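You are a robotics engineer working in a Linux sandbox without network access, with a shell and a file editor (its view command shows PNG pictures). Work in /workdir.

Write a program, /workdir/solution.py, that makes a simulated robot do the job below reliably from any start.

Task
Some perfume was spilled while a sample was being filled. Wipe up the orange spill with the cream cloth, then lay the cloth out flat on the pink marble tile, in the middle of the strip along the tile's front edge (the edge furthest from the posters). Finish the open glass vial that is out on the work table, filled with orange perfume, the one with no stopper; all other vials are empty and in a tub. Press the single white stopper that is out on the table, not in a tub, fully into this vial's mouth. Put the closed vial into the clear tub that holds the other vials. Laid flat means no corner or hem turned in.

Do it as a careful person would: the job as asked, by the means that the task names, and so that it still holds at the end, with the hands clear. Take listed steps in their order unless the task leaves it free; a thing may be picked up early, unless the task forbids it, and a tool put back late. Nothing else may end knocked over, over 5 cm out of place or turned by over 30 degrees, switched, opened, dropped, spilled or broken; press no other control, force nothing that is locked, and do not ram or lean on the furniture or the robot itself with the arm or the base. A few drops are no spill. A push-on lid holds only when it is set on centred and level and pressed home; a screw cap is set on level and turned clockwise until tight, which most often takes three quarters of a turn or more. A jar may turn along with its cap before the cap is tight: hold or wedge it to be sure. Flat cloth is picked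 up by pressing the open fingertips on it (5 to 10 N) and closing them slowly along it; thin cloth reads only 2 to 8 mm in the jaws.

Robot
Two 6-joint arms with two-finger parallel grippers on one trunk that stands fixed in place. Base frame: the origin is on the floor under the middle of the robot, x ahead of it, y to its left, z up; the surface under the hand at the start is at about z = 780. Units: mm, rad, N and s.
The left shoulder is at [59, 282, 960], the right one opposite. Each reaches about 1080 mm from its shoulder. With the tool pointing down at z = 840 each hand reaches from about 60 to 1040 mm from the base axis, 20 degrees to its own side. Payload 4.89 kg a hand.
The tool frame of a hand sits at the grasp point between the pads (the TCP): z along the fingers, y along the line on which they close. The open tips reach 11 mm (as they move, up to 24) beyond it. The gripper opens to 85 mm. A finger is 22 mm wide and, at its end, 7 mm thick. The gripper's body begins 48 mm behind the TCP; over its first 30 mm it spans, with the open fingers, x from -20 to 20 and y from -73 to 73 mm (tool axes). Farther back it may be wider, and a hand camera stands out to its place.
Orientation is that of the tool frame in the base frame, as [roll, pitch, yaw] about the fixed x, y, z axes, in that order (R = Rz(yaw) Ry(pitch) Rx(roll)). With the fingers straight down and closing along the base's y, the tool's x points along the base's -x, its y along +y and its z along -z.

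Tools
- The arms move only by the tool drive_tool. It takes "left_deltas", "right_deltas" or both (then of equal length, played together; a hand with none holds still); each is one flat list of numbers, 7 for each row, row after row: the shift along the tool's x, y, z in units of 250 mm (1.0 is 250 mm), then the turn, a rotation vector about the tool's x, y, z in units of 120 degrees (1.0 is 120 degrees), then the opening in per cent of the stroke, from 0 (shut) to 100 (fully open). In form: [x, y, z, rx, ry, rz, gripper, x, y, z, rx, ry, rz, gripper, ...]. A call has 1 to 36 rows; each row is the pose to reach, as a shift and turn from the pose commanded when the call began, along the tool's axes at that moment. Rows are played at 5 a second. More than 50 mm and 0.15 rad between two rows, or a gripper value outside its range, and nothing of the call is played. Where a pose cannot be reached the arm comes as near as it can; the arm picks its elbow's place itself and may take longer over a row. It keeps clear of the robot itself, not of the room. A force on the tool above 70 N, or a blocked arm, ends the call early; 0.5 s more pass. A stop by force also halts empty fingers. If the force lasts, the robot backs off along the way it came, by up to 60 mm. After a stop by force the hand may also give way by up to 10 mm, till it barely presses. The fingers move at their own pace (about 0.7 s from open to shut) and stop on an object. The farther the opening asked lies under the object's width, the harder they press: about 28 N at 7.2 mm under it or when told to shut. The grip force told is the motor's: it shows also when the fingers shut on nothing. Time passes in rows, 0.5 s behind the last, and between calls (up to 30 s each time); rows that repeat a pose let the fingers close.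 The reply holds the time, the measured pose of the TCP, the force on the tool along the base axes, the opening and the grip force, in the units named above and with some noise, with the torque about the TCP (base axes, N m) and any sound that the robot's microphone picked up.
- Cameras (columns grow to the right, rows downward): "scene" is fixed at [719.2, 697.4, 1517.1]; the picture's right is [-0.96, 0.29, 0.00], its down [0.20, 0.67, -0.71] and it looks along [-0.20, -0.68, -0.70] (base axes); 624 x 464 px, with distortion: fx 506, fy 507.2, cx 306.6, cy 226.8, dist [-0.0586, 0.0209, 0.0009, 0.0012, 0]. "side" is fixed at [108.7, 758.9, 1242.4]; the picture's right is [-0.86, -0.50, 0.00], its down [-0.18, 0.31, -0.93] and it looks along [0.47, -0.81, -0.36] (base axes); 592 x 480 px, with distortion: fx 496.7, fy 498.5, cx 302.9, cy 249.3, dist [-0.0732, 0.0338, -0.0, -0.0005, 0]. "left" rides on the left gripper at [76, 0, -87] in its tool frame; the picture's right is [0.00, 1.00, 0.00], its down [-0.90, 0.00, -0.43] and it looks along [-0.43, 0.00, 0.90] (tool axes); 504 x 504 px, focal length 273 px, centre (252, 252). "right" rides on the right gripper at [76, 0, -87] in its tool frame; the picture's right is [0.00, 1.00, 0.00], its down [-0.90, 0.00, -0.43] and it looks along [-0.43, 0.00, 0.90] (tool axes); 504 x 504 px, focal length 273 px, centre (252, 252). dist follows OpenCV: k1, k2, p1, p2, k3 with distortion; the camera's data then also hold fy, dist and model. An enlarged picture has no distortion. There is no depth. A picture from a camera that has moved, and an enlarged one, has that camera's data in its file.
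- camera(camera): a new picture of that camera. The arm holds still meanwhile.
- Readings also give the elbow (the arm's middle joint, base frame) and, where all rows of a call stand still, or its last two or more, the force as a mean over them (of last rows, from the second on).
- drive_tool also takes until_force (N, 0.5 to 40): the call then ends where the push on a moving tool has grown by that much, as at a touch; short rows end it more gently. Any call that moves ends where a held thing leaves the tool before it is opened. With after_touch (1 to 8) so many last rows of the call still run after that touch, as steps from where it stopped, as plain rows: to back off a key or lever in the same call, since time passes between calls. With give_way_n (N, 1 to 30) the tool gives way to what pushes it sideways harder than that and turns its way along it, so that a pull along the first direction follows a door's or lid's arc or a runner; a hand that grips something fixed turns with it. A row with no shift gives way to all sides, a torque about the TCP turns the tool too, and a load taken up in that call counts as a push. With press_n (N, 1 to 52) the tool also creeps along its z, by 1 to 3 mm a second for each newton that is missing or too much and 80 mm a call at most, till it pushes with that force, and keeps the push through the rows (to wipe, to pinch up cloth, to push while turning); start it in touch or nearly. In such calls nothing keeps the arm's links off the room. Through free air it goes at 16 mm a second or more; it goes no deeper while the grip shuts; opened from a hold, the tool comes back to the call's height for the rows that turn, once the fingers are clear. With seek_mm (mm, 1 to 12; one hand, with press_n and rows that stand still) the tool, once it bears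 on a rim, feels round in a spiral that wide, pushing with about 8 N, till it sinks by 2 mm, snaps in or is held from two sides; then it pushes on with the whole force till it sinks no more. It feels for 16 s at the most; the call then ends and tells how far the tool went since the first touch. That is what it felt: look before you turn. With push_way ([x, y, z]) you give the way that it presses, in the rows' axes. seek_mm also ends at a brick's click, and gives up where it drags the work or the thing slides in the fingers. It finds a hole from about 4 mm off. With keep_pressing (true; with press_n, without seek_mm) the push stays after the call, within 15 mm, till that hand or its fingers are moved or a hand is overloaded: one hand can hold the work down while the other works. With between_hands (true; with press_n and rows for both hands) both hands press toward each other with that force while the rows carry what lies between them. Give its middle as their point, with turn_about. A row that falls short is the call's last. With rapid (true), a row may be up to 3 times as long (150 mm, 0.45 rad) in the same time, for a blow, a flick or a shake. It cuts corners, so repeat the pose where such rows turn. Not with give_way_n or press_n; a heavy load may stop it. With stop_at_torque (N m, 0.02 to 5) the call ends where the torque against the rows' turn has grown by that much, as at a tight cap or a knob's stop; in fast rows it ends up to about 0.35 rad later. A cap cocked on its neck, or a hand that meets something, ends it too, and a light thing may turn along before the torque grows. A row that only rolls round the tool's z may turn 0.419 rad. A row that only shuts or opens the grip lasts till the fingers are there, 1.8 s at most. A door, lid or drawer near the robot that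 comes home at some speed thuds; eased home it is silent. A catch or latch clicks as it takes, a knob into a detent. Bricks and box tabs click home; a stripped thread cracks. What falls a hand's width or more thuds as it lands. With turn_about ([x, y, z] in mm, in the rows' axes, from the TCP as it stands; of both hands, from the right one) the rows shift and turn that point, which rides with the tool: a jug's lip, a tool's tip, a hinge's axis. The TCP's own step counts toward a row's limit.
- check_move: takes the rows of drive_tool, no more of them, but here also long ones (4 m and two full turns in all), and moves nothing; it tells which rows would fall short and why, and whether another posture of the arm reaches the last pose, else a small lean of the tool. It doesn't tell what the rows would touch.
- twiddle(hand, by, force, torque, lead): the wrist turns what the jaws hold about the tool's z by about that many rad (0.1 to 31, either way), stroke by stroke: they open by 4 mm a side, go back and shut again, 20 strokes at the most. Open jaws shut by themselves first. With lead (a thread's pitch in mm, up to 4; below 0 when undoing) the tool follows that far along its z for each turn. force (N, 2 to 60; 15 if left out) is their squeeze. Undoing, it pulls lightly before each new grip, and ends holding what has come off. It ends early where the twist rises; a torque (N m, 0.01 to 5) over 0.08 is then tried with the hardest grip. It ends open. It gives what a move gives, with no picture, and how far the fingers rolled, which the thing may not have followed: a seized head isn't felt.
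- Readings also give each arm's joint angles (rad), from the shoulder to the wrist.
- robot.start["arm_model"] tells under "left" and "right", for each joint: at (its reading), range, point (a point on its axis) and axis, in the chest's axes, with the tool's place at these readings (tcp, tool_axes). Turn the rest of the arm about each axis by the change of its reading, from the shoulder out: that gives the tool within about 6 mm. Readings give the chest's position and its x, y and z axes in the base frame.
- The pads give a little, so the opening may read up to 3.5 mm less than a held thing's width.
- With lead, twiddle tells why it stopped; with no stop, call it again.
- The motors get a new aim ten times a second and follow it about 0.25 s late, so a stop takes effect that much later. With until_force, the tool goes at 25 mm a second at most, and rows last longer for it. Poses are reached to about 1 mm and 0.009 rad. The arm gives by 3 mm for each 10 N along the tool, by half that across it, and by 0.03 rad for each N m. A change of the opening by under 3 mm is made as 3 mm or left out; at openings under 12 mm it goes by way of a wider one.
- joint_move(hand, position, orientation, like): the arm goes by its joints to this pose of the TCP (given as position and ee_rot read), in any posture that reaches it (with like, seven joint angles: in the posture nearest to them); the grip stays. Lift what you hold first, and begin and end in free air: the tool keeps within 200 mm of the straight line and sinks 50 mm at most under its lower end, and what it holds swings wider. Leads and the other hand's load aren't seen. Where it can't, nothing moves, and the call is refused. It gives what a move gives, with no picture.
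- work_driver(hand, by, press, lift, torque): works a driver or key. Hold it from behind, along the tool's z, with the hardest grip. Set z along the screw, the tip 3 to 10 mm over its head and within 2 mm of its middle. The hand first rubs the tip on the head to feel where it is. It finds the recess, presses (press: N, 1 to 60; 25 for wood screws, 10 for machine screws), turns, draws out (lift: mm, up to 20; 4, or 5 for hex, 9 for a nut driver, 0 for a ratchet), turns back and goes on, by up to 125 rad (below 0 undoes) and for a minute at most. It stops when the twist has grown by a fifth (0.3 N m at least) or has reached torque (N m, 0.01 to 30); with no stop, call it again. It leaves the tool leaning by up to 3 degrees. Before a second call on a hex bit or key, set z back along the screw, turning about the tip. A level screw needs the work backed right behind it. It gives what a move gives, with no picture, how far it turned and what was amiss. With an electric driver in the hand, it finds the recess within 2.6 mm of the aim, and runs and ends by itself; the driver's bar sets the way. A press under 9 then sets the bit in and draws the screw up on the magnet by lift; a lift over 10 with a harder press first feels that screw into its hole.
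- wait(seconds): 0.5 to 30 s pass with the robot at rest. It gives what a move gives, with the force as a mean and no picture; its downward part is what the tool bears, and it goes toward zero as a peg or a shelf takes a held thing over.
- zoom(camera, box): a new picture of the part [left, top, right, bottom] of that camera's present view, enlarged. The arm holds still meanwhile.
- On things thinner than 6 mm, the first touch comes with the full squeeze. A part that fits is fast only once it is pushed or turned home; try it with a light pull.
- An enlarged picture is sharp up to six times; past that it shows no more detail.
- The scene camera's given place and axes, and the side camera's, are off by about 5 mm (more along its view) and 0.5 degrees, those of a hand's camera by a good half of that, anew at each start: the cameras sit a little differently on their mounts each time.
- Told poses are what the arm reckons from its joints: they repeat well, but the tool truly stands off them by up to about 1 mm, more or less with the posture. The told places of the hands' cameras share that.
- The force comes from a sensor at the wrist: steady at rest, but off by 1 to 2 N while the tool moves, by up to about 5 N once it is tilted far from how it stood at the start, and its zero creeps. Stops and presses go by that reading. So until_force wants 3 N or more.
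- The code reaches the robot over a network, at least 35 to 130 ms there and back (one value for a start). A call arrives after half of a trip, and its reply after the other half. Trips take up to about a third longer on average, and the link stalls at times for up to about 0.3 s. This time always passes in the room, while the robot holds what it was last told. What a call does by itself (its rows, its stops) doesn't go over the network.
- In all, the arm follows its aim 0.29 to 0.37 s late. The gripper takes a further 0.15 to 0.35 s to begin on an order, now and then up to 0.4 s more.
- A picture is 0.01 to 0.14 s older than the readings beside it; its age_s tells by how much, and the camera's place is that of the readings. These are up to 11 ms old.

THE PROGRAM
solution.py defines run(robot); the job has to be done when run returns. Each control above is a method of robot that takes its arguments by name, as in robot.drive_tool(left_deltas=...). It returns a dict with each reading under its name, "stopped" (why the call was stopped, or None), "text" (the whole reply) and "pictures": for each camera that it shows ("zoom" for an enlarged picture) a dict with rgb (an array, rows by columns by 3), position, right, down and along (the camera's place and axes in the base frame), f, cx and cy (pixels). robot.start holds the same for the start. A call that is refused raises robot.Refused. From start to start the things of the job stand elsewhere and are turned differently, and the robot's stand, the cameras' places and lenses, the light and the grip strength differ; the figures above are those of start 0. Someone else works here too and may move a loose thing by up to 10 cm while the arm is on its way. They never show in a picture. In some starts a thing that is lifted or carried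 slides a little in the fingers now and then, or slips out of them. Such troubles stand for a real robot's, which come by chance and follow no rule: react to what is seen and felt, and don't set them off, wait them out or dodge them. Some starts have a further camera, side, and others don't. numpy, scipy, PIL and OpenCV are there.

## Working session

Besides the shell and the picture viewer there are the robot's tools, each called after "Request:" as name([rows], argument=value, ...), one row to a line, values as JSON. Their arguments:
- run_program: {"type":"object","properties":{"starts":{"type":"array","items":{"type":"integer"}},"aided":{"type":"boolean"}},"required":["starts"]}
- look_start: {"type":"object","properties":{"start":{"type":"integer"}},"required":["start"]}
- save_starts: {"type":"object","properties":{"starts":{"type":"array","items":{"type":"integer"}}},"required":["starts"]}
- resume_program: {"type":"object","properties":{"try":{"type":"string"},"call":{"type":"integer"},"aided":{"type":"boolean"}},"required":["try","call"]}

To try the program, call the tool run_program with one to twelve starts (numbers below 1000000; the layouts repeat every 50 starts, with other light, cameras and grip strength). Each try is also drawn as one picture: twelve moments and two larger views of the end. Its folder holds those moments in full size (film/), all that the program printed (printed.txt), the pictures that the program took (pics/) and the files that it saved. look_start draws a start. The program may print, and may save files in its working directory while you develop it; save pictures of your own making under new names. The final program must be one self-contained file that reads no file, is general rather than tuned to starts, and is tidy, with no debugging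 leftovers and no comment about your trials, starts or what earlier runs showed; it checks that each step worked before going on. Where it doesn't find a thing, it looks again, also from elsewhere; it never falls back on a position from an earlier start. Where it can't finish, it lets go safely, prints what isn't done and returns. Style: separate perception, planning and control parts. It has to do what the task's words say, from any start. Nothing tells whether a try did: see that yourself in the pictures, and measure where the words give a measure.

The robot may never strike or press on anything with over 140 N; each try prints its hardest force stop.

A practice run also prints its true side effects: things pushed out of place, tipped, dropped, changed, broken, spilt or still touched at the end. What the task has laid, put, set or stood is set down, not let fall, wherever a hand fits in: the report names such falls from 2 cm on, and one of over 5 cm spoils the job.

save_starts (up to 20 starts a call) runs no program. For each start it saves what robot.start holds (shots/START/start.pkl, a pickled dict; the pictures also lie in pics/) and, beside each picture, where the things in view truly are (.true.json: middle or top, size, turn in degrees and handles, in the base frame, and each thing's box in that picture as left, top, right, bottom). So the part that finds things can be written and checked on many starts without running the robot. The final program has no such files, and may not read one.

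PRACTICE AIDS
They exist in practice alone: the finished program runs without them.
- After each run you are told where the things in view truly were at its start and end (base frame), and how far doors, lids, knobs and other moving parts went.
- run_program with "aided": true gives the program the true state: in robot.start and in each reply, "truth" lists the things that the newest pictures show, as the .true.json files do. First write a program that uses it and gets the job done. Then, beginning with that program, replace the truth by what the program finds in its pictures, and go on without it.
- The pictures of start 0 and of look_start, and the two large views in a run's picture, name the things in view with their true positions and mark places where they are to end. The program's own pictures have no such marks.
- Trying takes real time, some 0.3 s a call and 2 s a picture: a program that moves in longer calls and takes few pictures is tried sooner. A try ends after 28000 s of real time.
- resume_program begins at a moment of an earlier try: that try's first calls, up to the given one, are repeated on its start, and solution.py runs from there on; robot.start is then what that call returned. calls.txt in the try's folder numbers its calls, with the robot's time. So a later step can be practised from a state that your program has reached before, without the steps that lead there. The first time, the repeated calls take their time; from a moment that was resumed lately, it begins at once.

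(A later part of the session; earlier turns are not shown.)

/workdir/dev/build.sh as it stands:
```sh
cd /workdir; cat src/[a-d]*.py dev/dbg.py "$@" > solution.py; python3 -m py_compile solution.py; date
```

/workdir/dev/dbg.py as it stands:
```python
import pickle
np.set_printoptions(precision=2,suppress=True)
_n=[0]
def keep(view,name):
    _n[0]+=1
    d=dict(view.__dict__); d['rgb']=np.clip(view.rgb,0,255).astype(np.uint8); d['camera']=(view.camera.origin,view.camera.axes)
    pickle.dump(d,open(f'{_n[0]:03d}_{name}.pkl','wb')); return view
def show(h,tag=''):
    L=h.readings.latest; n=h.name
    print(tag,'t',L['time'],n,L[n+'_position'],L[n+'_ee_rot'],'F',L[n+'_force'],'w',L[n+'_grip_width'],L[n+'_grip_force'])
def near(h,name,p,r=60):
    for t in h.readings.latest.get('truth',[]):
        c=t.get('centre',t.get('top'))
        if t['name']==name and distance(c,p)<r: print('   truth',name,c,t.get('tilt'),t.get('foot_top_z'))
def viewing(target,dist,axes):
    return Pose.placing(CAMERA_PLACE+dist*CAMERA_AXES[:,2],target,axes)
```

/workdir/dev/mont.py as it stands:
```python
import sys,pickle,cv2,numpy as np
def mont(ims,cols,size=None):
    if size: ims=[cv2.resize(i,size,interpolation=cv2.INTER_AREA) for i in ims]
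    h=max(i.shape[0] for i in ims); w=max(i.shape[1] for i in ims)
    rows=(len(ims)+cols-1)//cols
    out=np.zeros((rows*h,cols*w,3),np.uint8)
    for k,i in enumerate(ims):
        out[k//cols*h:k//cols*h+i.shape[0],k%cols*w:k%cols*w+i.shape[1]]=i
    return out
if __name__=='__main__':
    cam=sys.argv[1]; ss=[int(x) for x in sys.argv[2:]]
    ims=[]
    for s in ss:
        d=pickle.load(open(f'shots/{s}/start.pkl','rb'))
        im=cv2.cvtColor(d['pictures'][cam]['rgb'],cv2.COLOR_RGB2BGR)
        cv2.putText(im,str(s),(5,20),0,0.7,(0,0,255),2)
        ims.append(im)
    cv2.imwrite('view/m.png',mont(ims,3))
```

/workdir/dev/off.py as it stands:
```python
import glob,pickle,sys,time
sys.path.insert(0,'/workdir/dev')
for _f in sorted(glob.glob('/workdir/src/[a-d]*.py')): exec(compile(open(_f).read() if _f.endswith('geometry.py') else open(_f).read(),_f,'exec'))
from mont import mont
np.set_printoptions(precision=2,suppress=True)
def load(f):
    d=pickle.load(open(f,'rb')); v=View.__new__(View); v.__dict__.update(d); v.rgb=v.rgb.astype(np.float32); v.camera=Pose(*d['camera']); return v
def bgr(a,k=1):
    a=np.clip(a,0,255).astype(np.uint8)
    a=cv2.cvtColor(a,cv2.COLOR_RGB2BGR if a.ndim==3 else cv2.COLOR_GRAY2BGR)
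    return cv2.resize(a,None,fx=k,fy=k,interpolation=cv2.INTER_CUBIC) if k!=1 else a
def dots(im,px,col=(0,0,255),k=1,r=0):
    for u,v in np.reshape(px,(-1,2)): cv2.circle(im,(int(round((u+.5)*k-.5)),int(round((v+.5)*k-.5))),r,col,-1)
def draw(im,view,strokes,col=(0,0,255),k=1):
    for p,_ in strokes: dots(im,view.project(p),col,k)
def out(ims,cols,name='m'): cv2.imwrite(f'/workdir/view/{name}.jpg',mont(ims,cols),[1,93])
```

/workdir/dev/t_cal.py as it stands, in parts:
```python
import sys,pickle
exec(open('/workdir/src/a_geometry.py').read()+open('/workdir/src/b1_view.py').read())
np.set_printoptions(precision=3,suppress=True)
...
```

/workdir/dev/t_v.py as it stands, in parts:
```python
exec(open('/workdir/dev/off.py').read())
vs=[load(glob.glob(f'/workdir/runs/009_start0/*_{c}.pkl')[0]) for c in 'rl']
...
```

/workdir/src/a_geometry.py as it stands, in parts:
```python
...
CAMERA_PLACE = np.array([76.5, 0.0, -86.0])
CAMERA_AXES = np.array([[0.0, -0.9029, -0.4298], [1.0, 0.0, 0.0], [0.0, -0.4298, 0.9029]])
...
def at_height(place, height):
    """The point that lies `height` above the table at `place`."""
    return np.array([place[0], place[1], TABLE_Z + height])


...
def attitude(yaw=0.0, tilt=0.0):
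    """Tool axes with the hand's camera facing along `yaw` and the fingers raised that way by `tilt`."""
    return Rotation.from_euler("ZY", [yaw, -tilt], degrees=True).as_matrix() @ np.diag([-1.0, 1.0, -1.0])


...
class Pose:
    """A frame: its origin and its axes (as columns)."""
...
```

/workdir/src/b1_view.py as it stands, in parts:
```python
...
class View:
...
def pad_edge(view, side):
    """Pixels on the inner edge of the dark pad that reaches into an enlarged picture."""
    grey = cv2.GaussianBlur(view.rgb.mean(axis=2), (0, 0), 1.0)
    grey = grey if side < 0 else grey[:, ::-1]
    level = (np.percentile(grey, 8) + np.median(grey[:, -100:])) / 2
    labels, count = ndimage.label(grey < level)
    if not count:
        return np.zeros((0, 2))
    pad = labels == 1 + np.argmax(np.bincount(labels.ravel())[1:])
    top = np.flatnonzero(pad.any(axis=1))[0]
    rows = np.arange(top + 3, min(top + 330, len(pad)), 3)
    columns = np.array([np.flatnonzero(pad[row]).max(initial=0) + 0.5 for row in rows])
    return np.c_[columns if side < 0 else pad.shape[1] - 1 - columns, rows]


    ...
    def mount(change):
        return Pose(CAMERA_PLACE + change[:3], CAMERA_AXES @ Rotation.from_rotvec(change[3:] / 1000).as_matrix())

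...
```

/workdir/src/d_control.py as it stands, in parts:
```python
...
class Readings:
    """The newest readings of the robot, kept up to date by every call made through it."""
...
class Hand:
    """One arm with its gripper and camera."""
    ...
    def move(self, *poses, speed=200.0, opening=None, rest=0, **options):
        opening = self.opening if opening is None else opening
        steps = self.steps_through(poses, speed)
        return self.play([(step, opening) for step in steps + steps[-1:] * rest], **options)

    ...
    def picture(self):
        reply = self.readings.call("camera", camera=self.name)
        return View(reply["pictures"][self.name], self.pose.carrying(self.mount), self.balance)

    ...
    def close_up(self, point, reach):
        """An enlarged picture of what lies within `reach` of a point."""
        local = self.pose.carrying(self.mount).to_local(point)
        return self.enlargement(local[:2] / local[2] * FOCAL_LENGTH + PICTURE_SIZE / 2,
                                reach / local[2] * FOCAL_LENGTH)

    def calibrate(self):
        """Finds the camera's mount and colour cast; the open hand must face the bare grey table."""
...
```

Request:
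run_program(starts=[0], aided=true)

```text
start 0: the program ran to its end; ended at 69 s after 59 calls; force stops 0; side effects: none; picture: runs/010_start0/film.png
truly, at the start (base frame, mm): cleaning cloth middle [754.0, 65.0, 784.0], its own corners [[701.0, 141.0, 785.0], [673.0, 24.0, 783.0], [806.0, -10.0, 784.0], [833.0, 104.0, 786.0]], 98% lying open; pink tile front edge top [630.0, 50.0, 780.0], turned -90.0 degrees; glass vial middle [573.0, 324.0, 798.0], turned 55.0 degrees; vial tub top [793.0, 249.0, 782.0], turned 62.0 degrees; vial stopper middle [510.0, -49.0, 783.0], turned 54.0 degrees; vial stopper middle [744.0, -170.0, 794.0], turned -130.0 degrees; vial stopper middle [745.0, -164.0, 785.0], turned -127.0 degrees; vial stopper middle [744.0, -166.0, 789.0], turned -145.0 degrees; vial stopper middle [750.0, -162.0, 788.0], turned -173.0 degrees; vial stopper middle [763.0, -162.0, 788.0], turned -118.0 degrees; vial stopper middle [755.0, -154.0, 794.0], turned -103.0 degrees; vial stopper middle [765.0, -189.0, 798.0], turned -152.0 degrees; vial stopper middle [745.0, -175.0, 788.0], turned -4.0 degrees; vial stopper middle [752.0, -170.0, 791.0], turned -58.0 degrees; vial stopper middle [775.0, -152.0, 797.0], turned 11.0 degrees; cotton bud middle [775.0, -179.0, 802.0], turned -138.0 degrees
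truly, at the end (base frame, mm): cleaning cloth middle [754.0, 65.0, 784.0], its own corners [[701.0, 141.0, 785.0], [673.0, 24.0, 783.0], [806.0, -10.0, 784.0], [833.0, 104.0, 786.0]], 98% lying open; pink tile front edge top [630.0, 50.0, 780.0], turned -90.0 degrees; glass vial middle [574.0, 326.0, 798.0], turned 55.0 degrees; vial tub top [793.0, 249.0, 782.0], turned 62.0 degrees; vial stopper middle [574.0, 326.0, 803.0], turned 65.0 degrees; vial stopper middle [733.0, 269.0, 804.0], turned 106.0 degrees; glass vial middle [733.0, 269.0, 800.0], turned 106.0 degrees; vial stopper middle [752.0, 305.0, 804.0], turned 69.0 degrees; glass vial middle [752.0, 305.0, 800.0], turned 69.0 degrees; vial stopper middle [739.0, 238.0, 804.0], turned -143.0 degrees; glass vial middle [739.0, 238.0, 800.0], turned -143.0 degrees; vial stopper middle [759.0, 277.0, 804.0], turned 143.0 degrees; glass vial middle [759.0, 277.0, 800.0], turned 143.0 degrees; vial stopper middle [761.0, 258.0, 804.0], turned -106.0 degrees; glass vial middle [761.0, 258.0, 800.0], turned -106.0 degrees; vial stopper middle [776.0, 287.0, 804.0], turned -180.0 degrees
] [0.72, 0.56] held Stopper(top=array([-5.97, -0.03, 20.2 ]), axis=array([ 0.64, -0.02,  0.76]))
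settle 0.6792519118251523 [ 0.04 -0.68  1.78]
pre t 38.5 right [559.5, 311.5, 839.8] [3.11, 0.704, -2.461] F [-1.6, 1.9, 0.9] w 11.5 14.6
   truth vial stopper [573.0, 324.0, 811.0] 0 [793.0, 829.0]
   truth glass vial [573.0, 324.0, 798.0] 0 [780.0, 816.0]
None [ 0.08 -0.21 -3.88]
in t 40.8 right [559.6, 312.2, 834.3] [3.109, 0.695, -2.471] F [-1.3, 1.6, 0.6] w 11.5 13.9
   truth vial stopper [573.0, 324.0, 805.0] 0 [787.0, 823.0]
   truth glass vial [573.0, 324.0, 798.0] 0 [780.0, 816.0]
open t 43.8 right [559.4, 312.2, 834.3] [3.109, 0.695, -2.471] F [-1.6, 1.9, 1.0] w 24.5 0.1
   truth vial stopper [573.0, 324.0, 804.0] 0 [786.0, 822.0]
   truth glass vial [573.0, 324.0, 798.0] 0 [780.0, 816.0]
back t 45.9 right [539.6, 295.6, 885.0] [3.109, 0.695, -2.471] F [-1.3, 1.5, 1.3] w 24.5 0.0
   truth vial stopper [573.0, 324.0, 804.0] 0 [786.0, 822.0]
   truth glass vial [573.0, 324.0, 798.0] 0 [780.0, 816.0]
over t 51.9 right [572.9, 323.5, 854.7] [-3.14, 0.001, -2.442] F [-0.6, 1.7, -0.2] w 0.0 22.7
   truth vial stopper [573.0, 324.0, 804.0] 0 [786.0, 822.0]
   truth glass vial [573.0, 324.0, 798.0] 0 [780.0, 816.0]
True [ 0.34  0.73 41.16]
touch t 55.4 right [573.1, 324.5, 845.7] [-3.14, 0.001, -2.442] F [-0.3, 0.4, 1.0] w 0.0 18.0
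   truth vial stopper [573.0, 324.0, 804.0] 0 [786.0, 822.0]
   truth glass vial [573.0, 324.0, 798.0] 0 [780.0, 816.0]
8 None ['time: 58.4', "right joints allow a turn about the tool's z of: [2.793, -3.142]"] [ 0.62  0.76 40.46]
 t 58.4 right [573.3, 324.4, 845.0] [3.141, 0.007, -2.442] F [-0.1, 0.3, 8.6] w 0.0 17.9
16 None ['time: 61.2', "right joints allow a turn about the tool's z of: [2.793, -3.142]", 'heard: snap'] [ 1.08  1.01 38.96]
 t 61.2 right [573.7, 324.6, 843.5] [3.141, 0.01, -2.442] F [-0.6, 0.4, 15.5] w 0.0 17.8
25 None ['time: 64.0', "right joints allow a turn about the tool's z of: [2.793, -3.142]"] [ 1.65  1.87 38.96]
 t 64.0 right [574.2, 325.4, 843.5] [3.141, 0.014, -2.442] F [-0.3, 0.4, 24.5] w 0.0 17.8
35 None ['time: 66.9', "right joints allow a turn about the tool's z of: [2.793, -3.142]"] [ 1.77  2.2  38.77]
 t 66.9 right [574.2, 325.6, 843.3] [3.14, 0.021, -2.442] F [-0.8, 0.8, 34.6] w 0.0 18.4
end t 68.7 right [573.6, 324.2, 852.2] [-3.141, 0.004, -2.442] F [-1.1, 1.0, -0.6] w 0.0 22.4
   truth vial stopper [574.0, 326.0, 803.0] 0 [785.0, 820.0]
   truth glass vial [574.0, 326.0, 798.0] 0 [780.0, 816.0]
```

```bash
cd /workdir; head -14 runs/010_start0/printed.txt | cut -c1-260; cat > dev/pk.py <<'E'
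exec(open('/workdir/dev/off.py').read())
import os
cols,size=int(sys.argv[1]),int(sys.argv[2]); ims=[]
for f in sys.argv[3:]:
    im=cv2.resize(bgr(load(f).rgb),(size,size),interpolation=cv2.INTER_AREA); cv2.putText(im,os.path.basename(f)[:-4],(5,16),0,0.5,(0,0,255),1); ims.append(im)
out(ims,cols)
E
cd runs/010_start0; python3 ../../dev/pk.py 5 340 *_pre?.pkl *_in?.pkl *backl.pkl *overl.pkl *_p8.pkl *p16.pkl *_end?.pkl
```

```text
True [-3.17  2.86 -0.51] [ 1.63  2.71 -0.08]
True [-1.01 -2.77 -4.62] [-0.05  4.03  3.14]
0.17656650275368466
True
touch t 13.8 right [534.1, -56.6, 805.6] [-3.139, -0.714, 2.838] F [-0.5, 1.2, 1.3] w 25.9 0.0
closed t 16.2 right [534.1, -57.6, 805.9] [-3.141, -0.723, 2.838] F [-0.8, 0.5, -0.1] w 11.5 14.0
Stopper(top=array([-7.14,  0.51, 19.6 ]), axis=array([ 0.64, -0.  ,  0.77]))
up t 18.0 right [533.3, -57.5, 865.2] [3.141, -0.721, 2.838] F [-0.4, 2.2, 0.9] w 11.5 14.1
above t 25.1 right [558.6, 312.2, 875.4] [-3.14, 0.698, -2.44] F [-0.6, 2.6, 1.9] w 11.5 14.0
 t 27.0 left [488.7, 425.1, 931.9] [-3.138, 0.609, 2.273] F [-0.7, 0.2, -0.2] w 85.2 0.0
m1 vial [572.99 323.89] [(array([573.31, 324.14]), 0.5468717511435189), (array([573.02, 323.85]), 0.5403800217659441)] 
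  st Stopper(top=array([572.22, 323.64, 864.78]), axis=array([ 0.01, -0.02, -1.  ])) tips [array([573.09, 323.21, 828.67]), array([571.82, 323.9 , 828.98])] [0.75, 0.55] held Stopper(top=array([-6.8 , -0.03, 19.56]), axis=array([ 0.65, -0.02,  0.76]))
m2 vial [572.8  323.76] [(array([573.28, 324.15]), 0.5477496241729474), (array([573.13, 323.38]), 0.5406793118975941)] 
  st Stopper(top=array([572.91, 323.34, 858.66]), axis=array([ 0.,  0., -1.])) tips [array([573.14, 323.52, 823.75]), array([572.99, 323.39, 817.5 ])] [0.72, 0.56] held Stopper(top=array([-5.97, -0.03, 20.2 ]), axis=array([ 0.64, -0.02,  0.76]))
```

View /workdir/view/m.jpg

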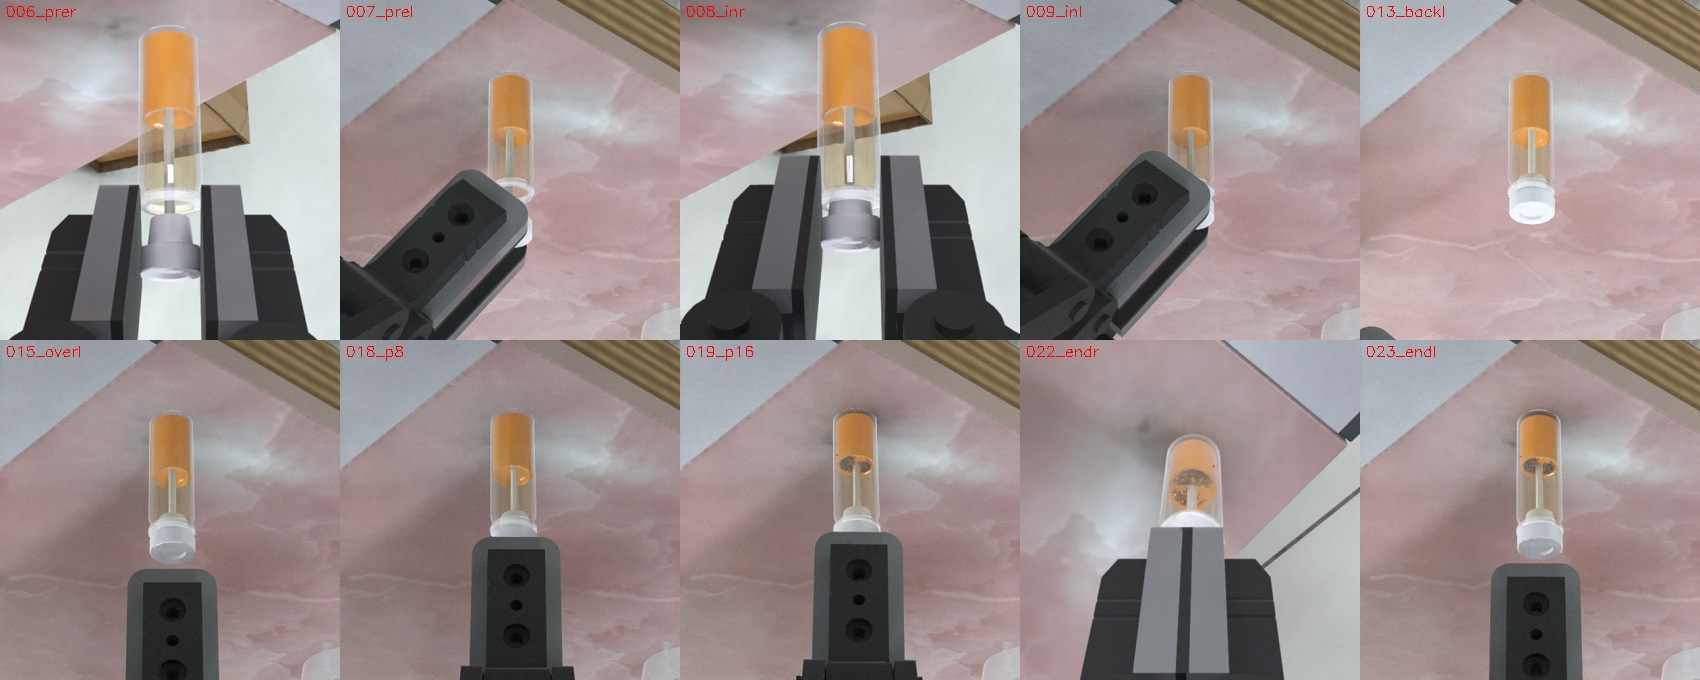

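```bash
cd /workdir
python3 - <<'E'
p='/workdir/src/b1_view.py'; s=open(p).read()
s=s.replace("cv2.GaussianBlur(view.rgb.mean(axis=2), (0, 0), 1.0)","cv2.GaussianBlur(view.rgb.max(axis=2), (0, 0), 1.0)")
open(p,'w').write(s)
E
cat > dev/e8.py <<'E'
import json
def run(robot):
    rd=Readings(robot); L,R=Hand(rd,'left'),Hand(rd,'right')
    T=list(robot.start['truth'])
    for h,y in((R,-170),(L,150)):
        h.move(Pose(np.array([430,y,1080.]),attitude(0,-10)),rest=1)
    for h in (R,L):
        ok=h.calibrate()
        print(ok,h.mount.origin-CAMERA_PLACE,Rotation.from_matrix(CAMERA_AXES.T@h.mount.axes).as_rotvec()*1000)
        keep(h.picture(),'near'+h.name[0]); T+=rd.latest['truth']
    for h,y in((R,-170),(L,150)):
        h.move(Pose(np.array([680,y,1060.]),attitude(0,0)),rest=1)
    for h in (R,L):
        keep(h.picture(),'far'+h.name[0]); T+=rd.latest['truth']
    json.dump(T,open('truth.json','w'))
    R.move(Pose(np.array([450,-400,1060.]),attitude(0,0)))
    tub=[t for t in T if t['name']=='vial tub'][0]['top']
    for k,(yaw,tilt) in enumerate(((0,0),(-50,5),(30,5))):
        tl=tilt+max(0,(tub[0]-880)/6)
        L.move(viewing(at_height(tub,42),250,attitude(yaw,tl)),rest=1); show(L)
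        keep(L.close_up(at_height(tub,42),115),f'tub{k}')
    c=[t for t in T if t['name']=='cleaning cloth'][0]['centre']
    L.move(viewing(at_height(c,3),280,attitude(0,-5)),rest=1); keep(L.close_up(at_height(c,3),125),'cloth')
    v=[t['centre'] for t in T if t['name']=='glass vial' and t['foot_top_z'][0]<781][0]
    L.move(viewing(at_height(v,18),220,attitude(0,0)),rest=1); keep(L.close_up(at_height(v,18),40),'vial')
    e=[t for t in T if t['name'].startswith('pink')][0]['top']; s=np.array(e)+[-120,-99,3]
    L.move(Pose(np.array([450,350,1060.]),attitude(0,0)))
    R.move(viewing(s,210,attitude(-17,-27)),rest=1); keep(R.close_up(s,36),'stop')
E
sh dev/build.sh dev/e8.py
```

```text
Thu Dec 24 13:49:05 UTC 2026
```

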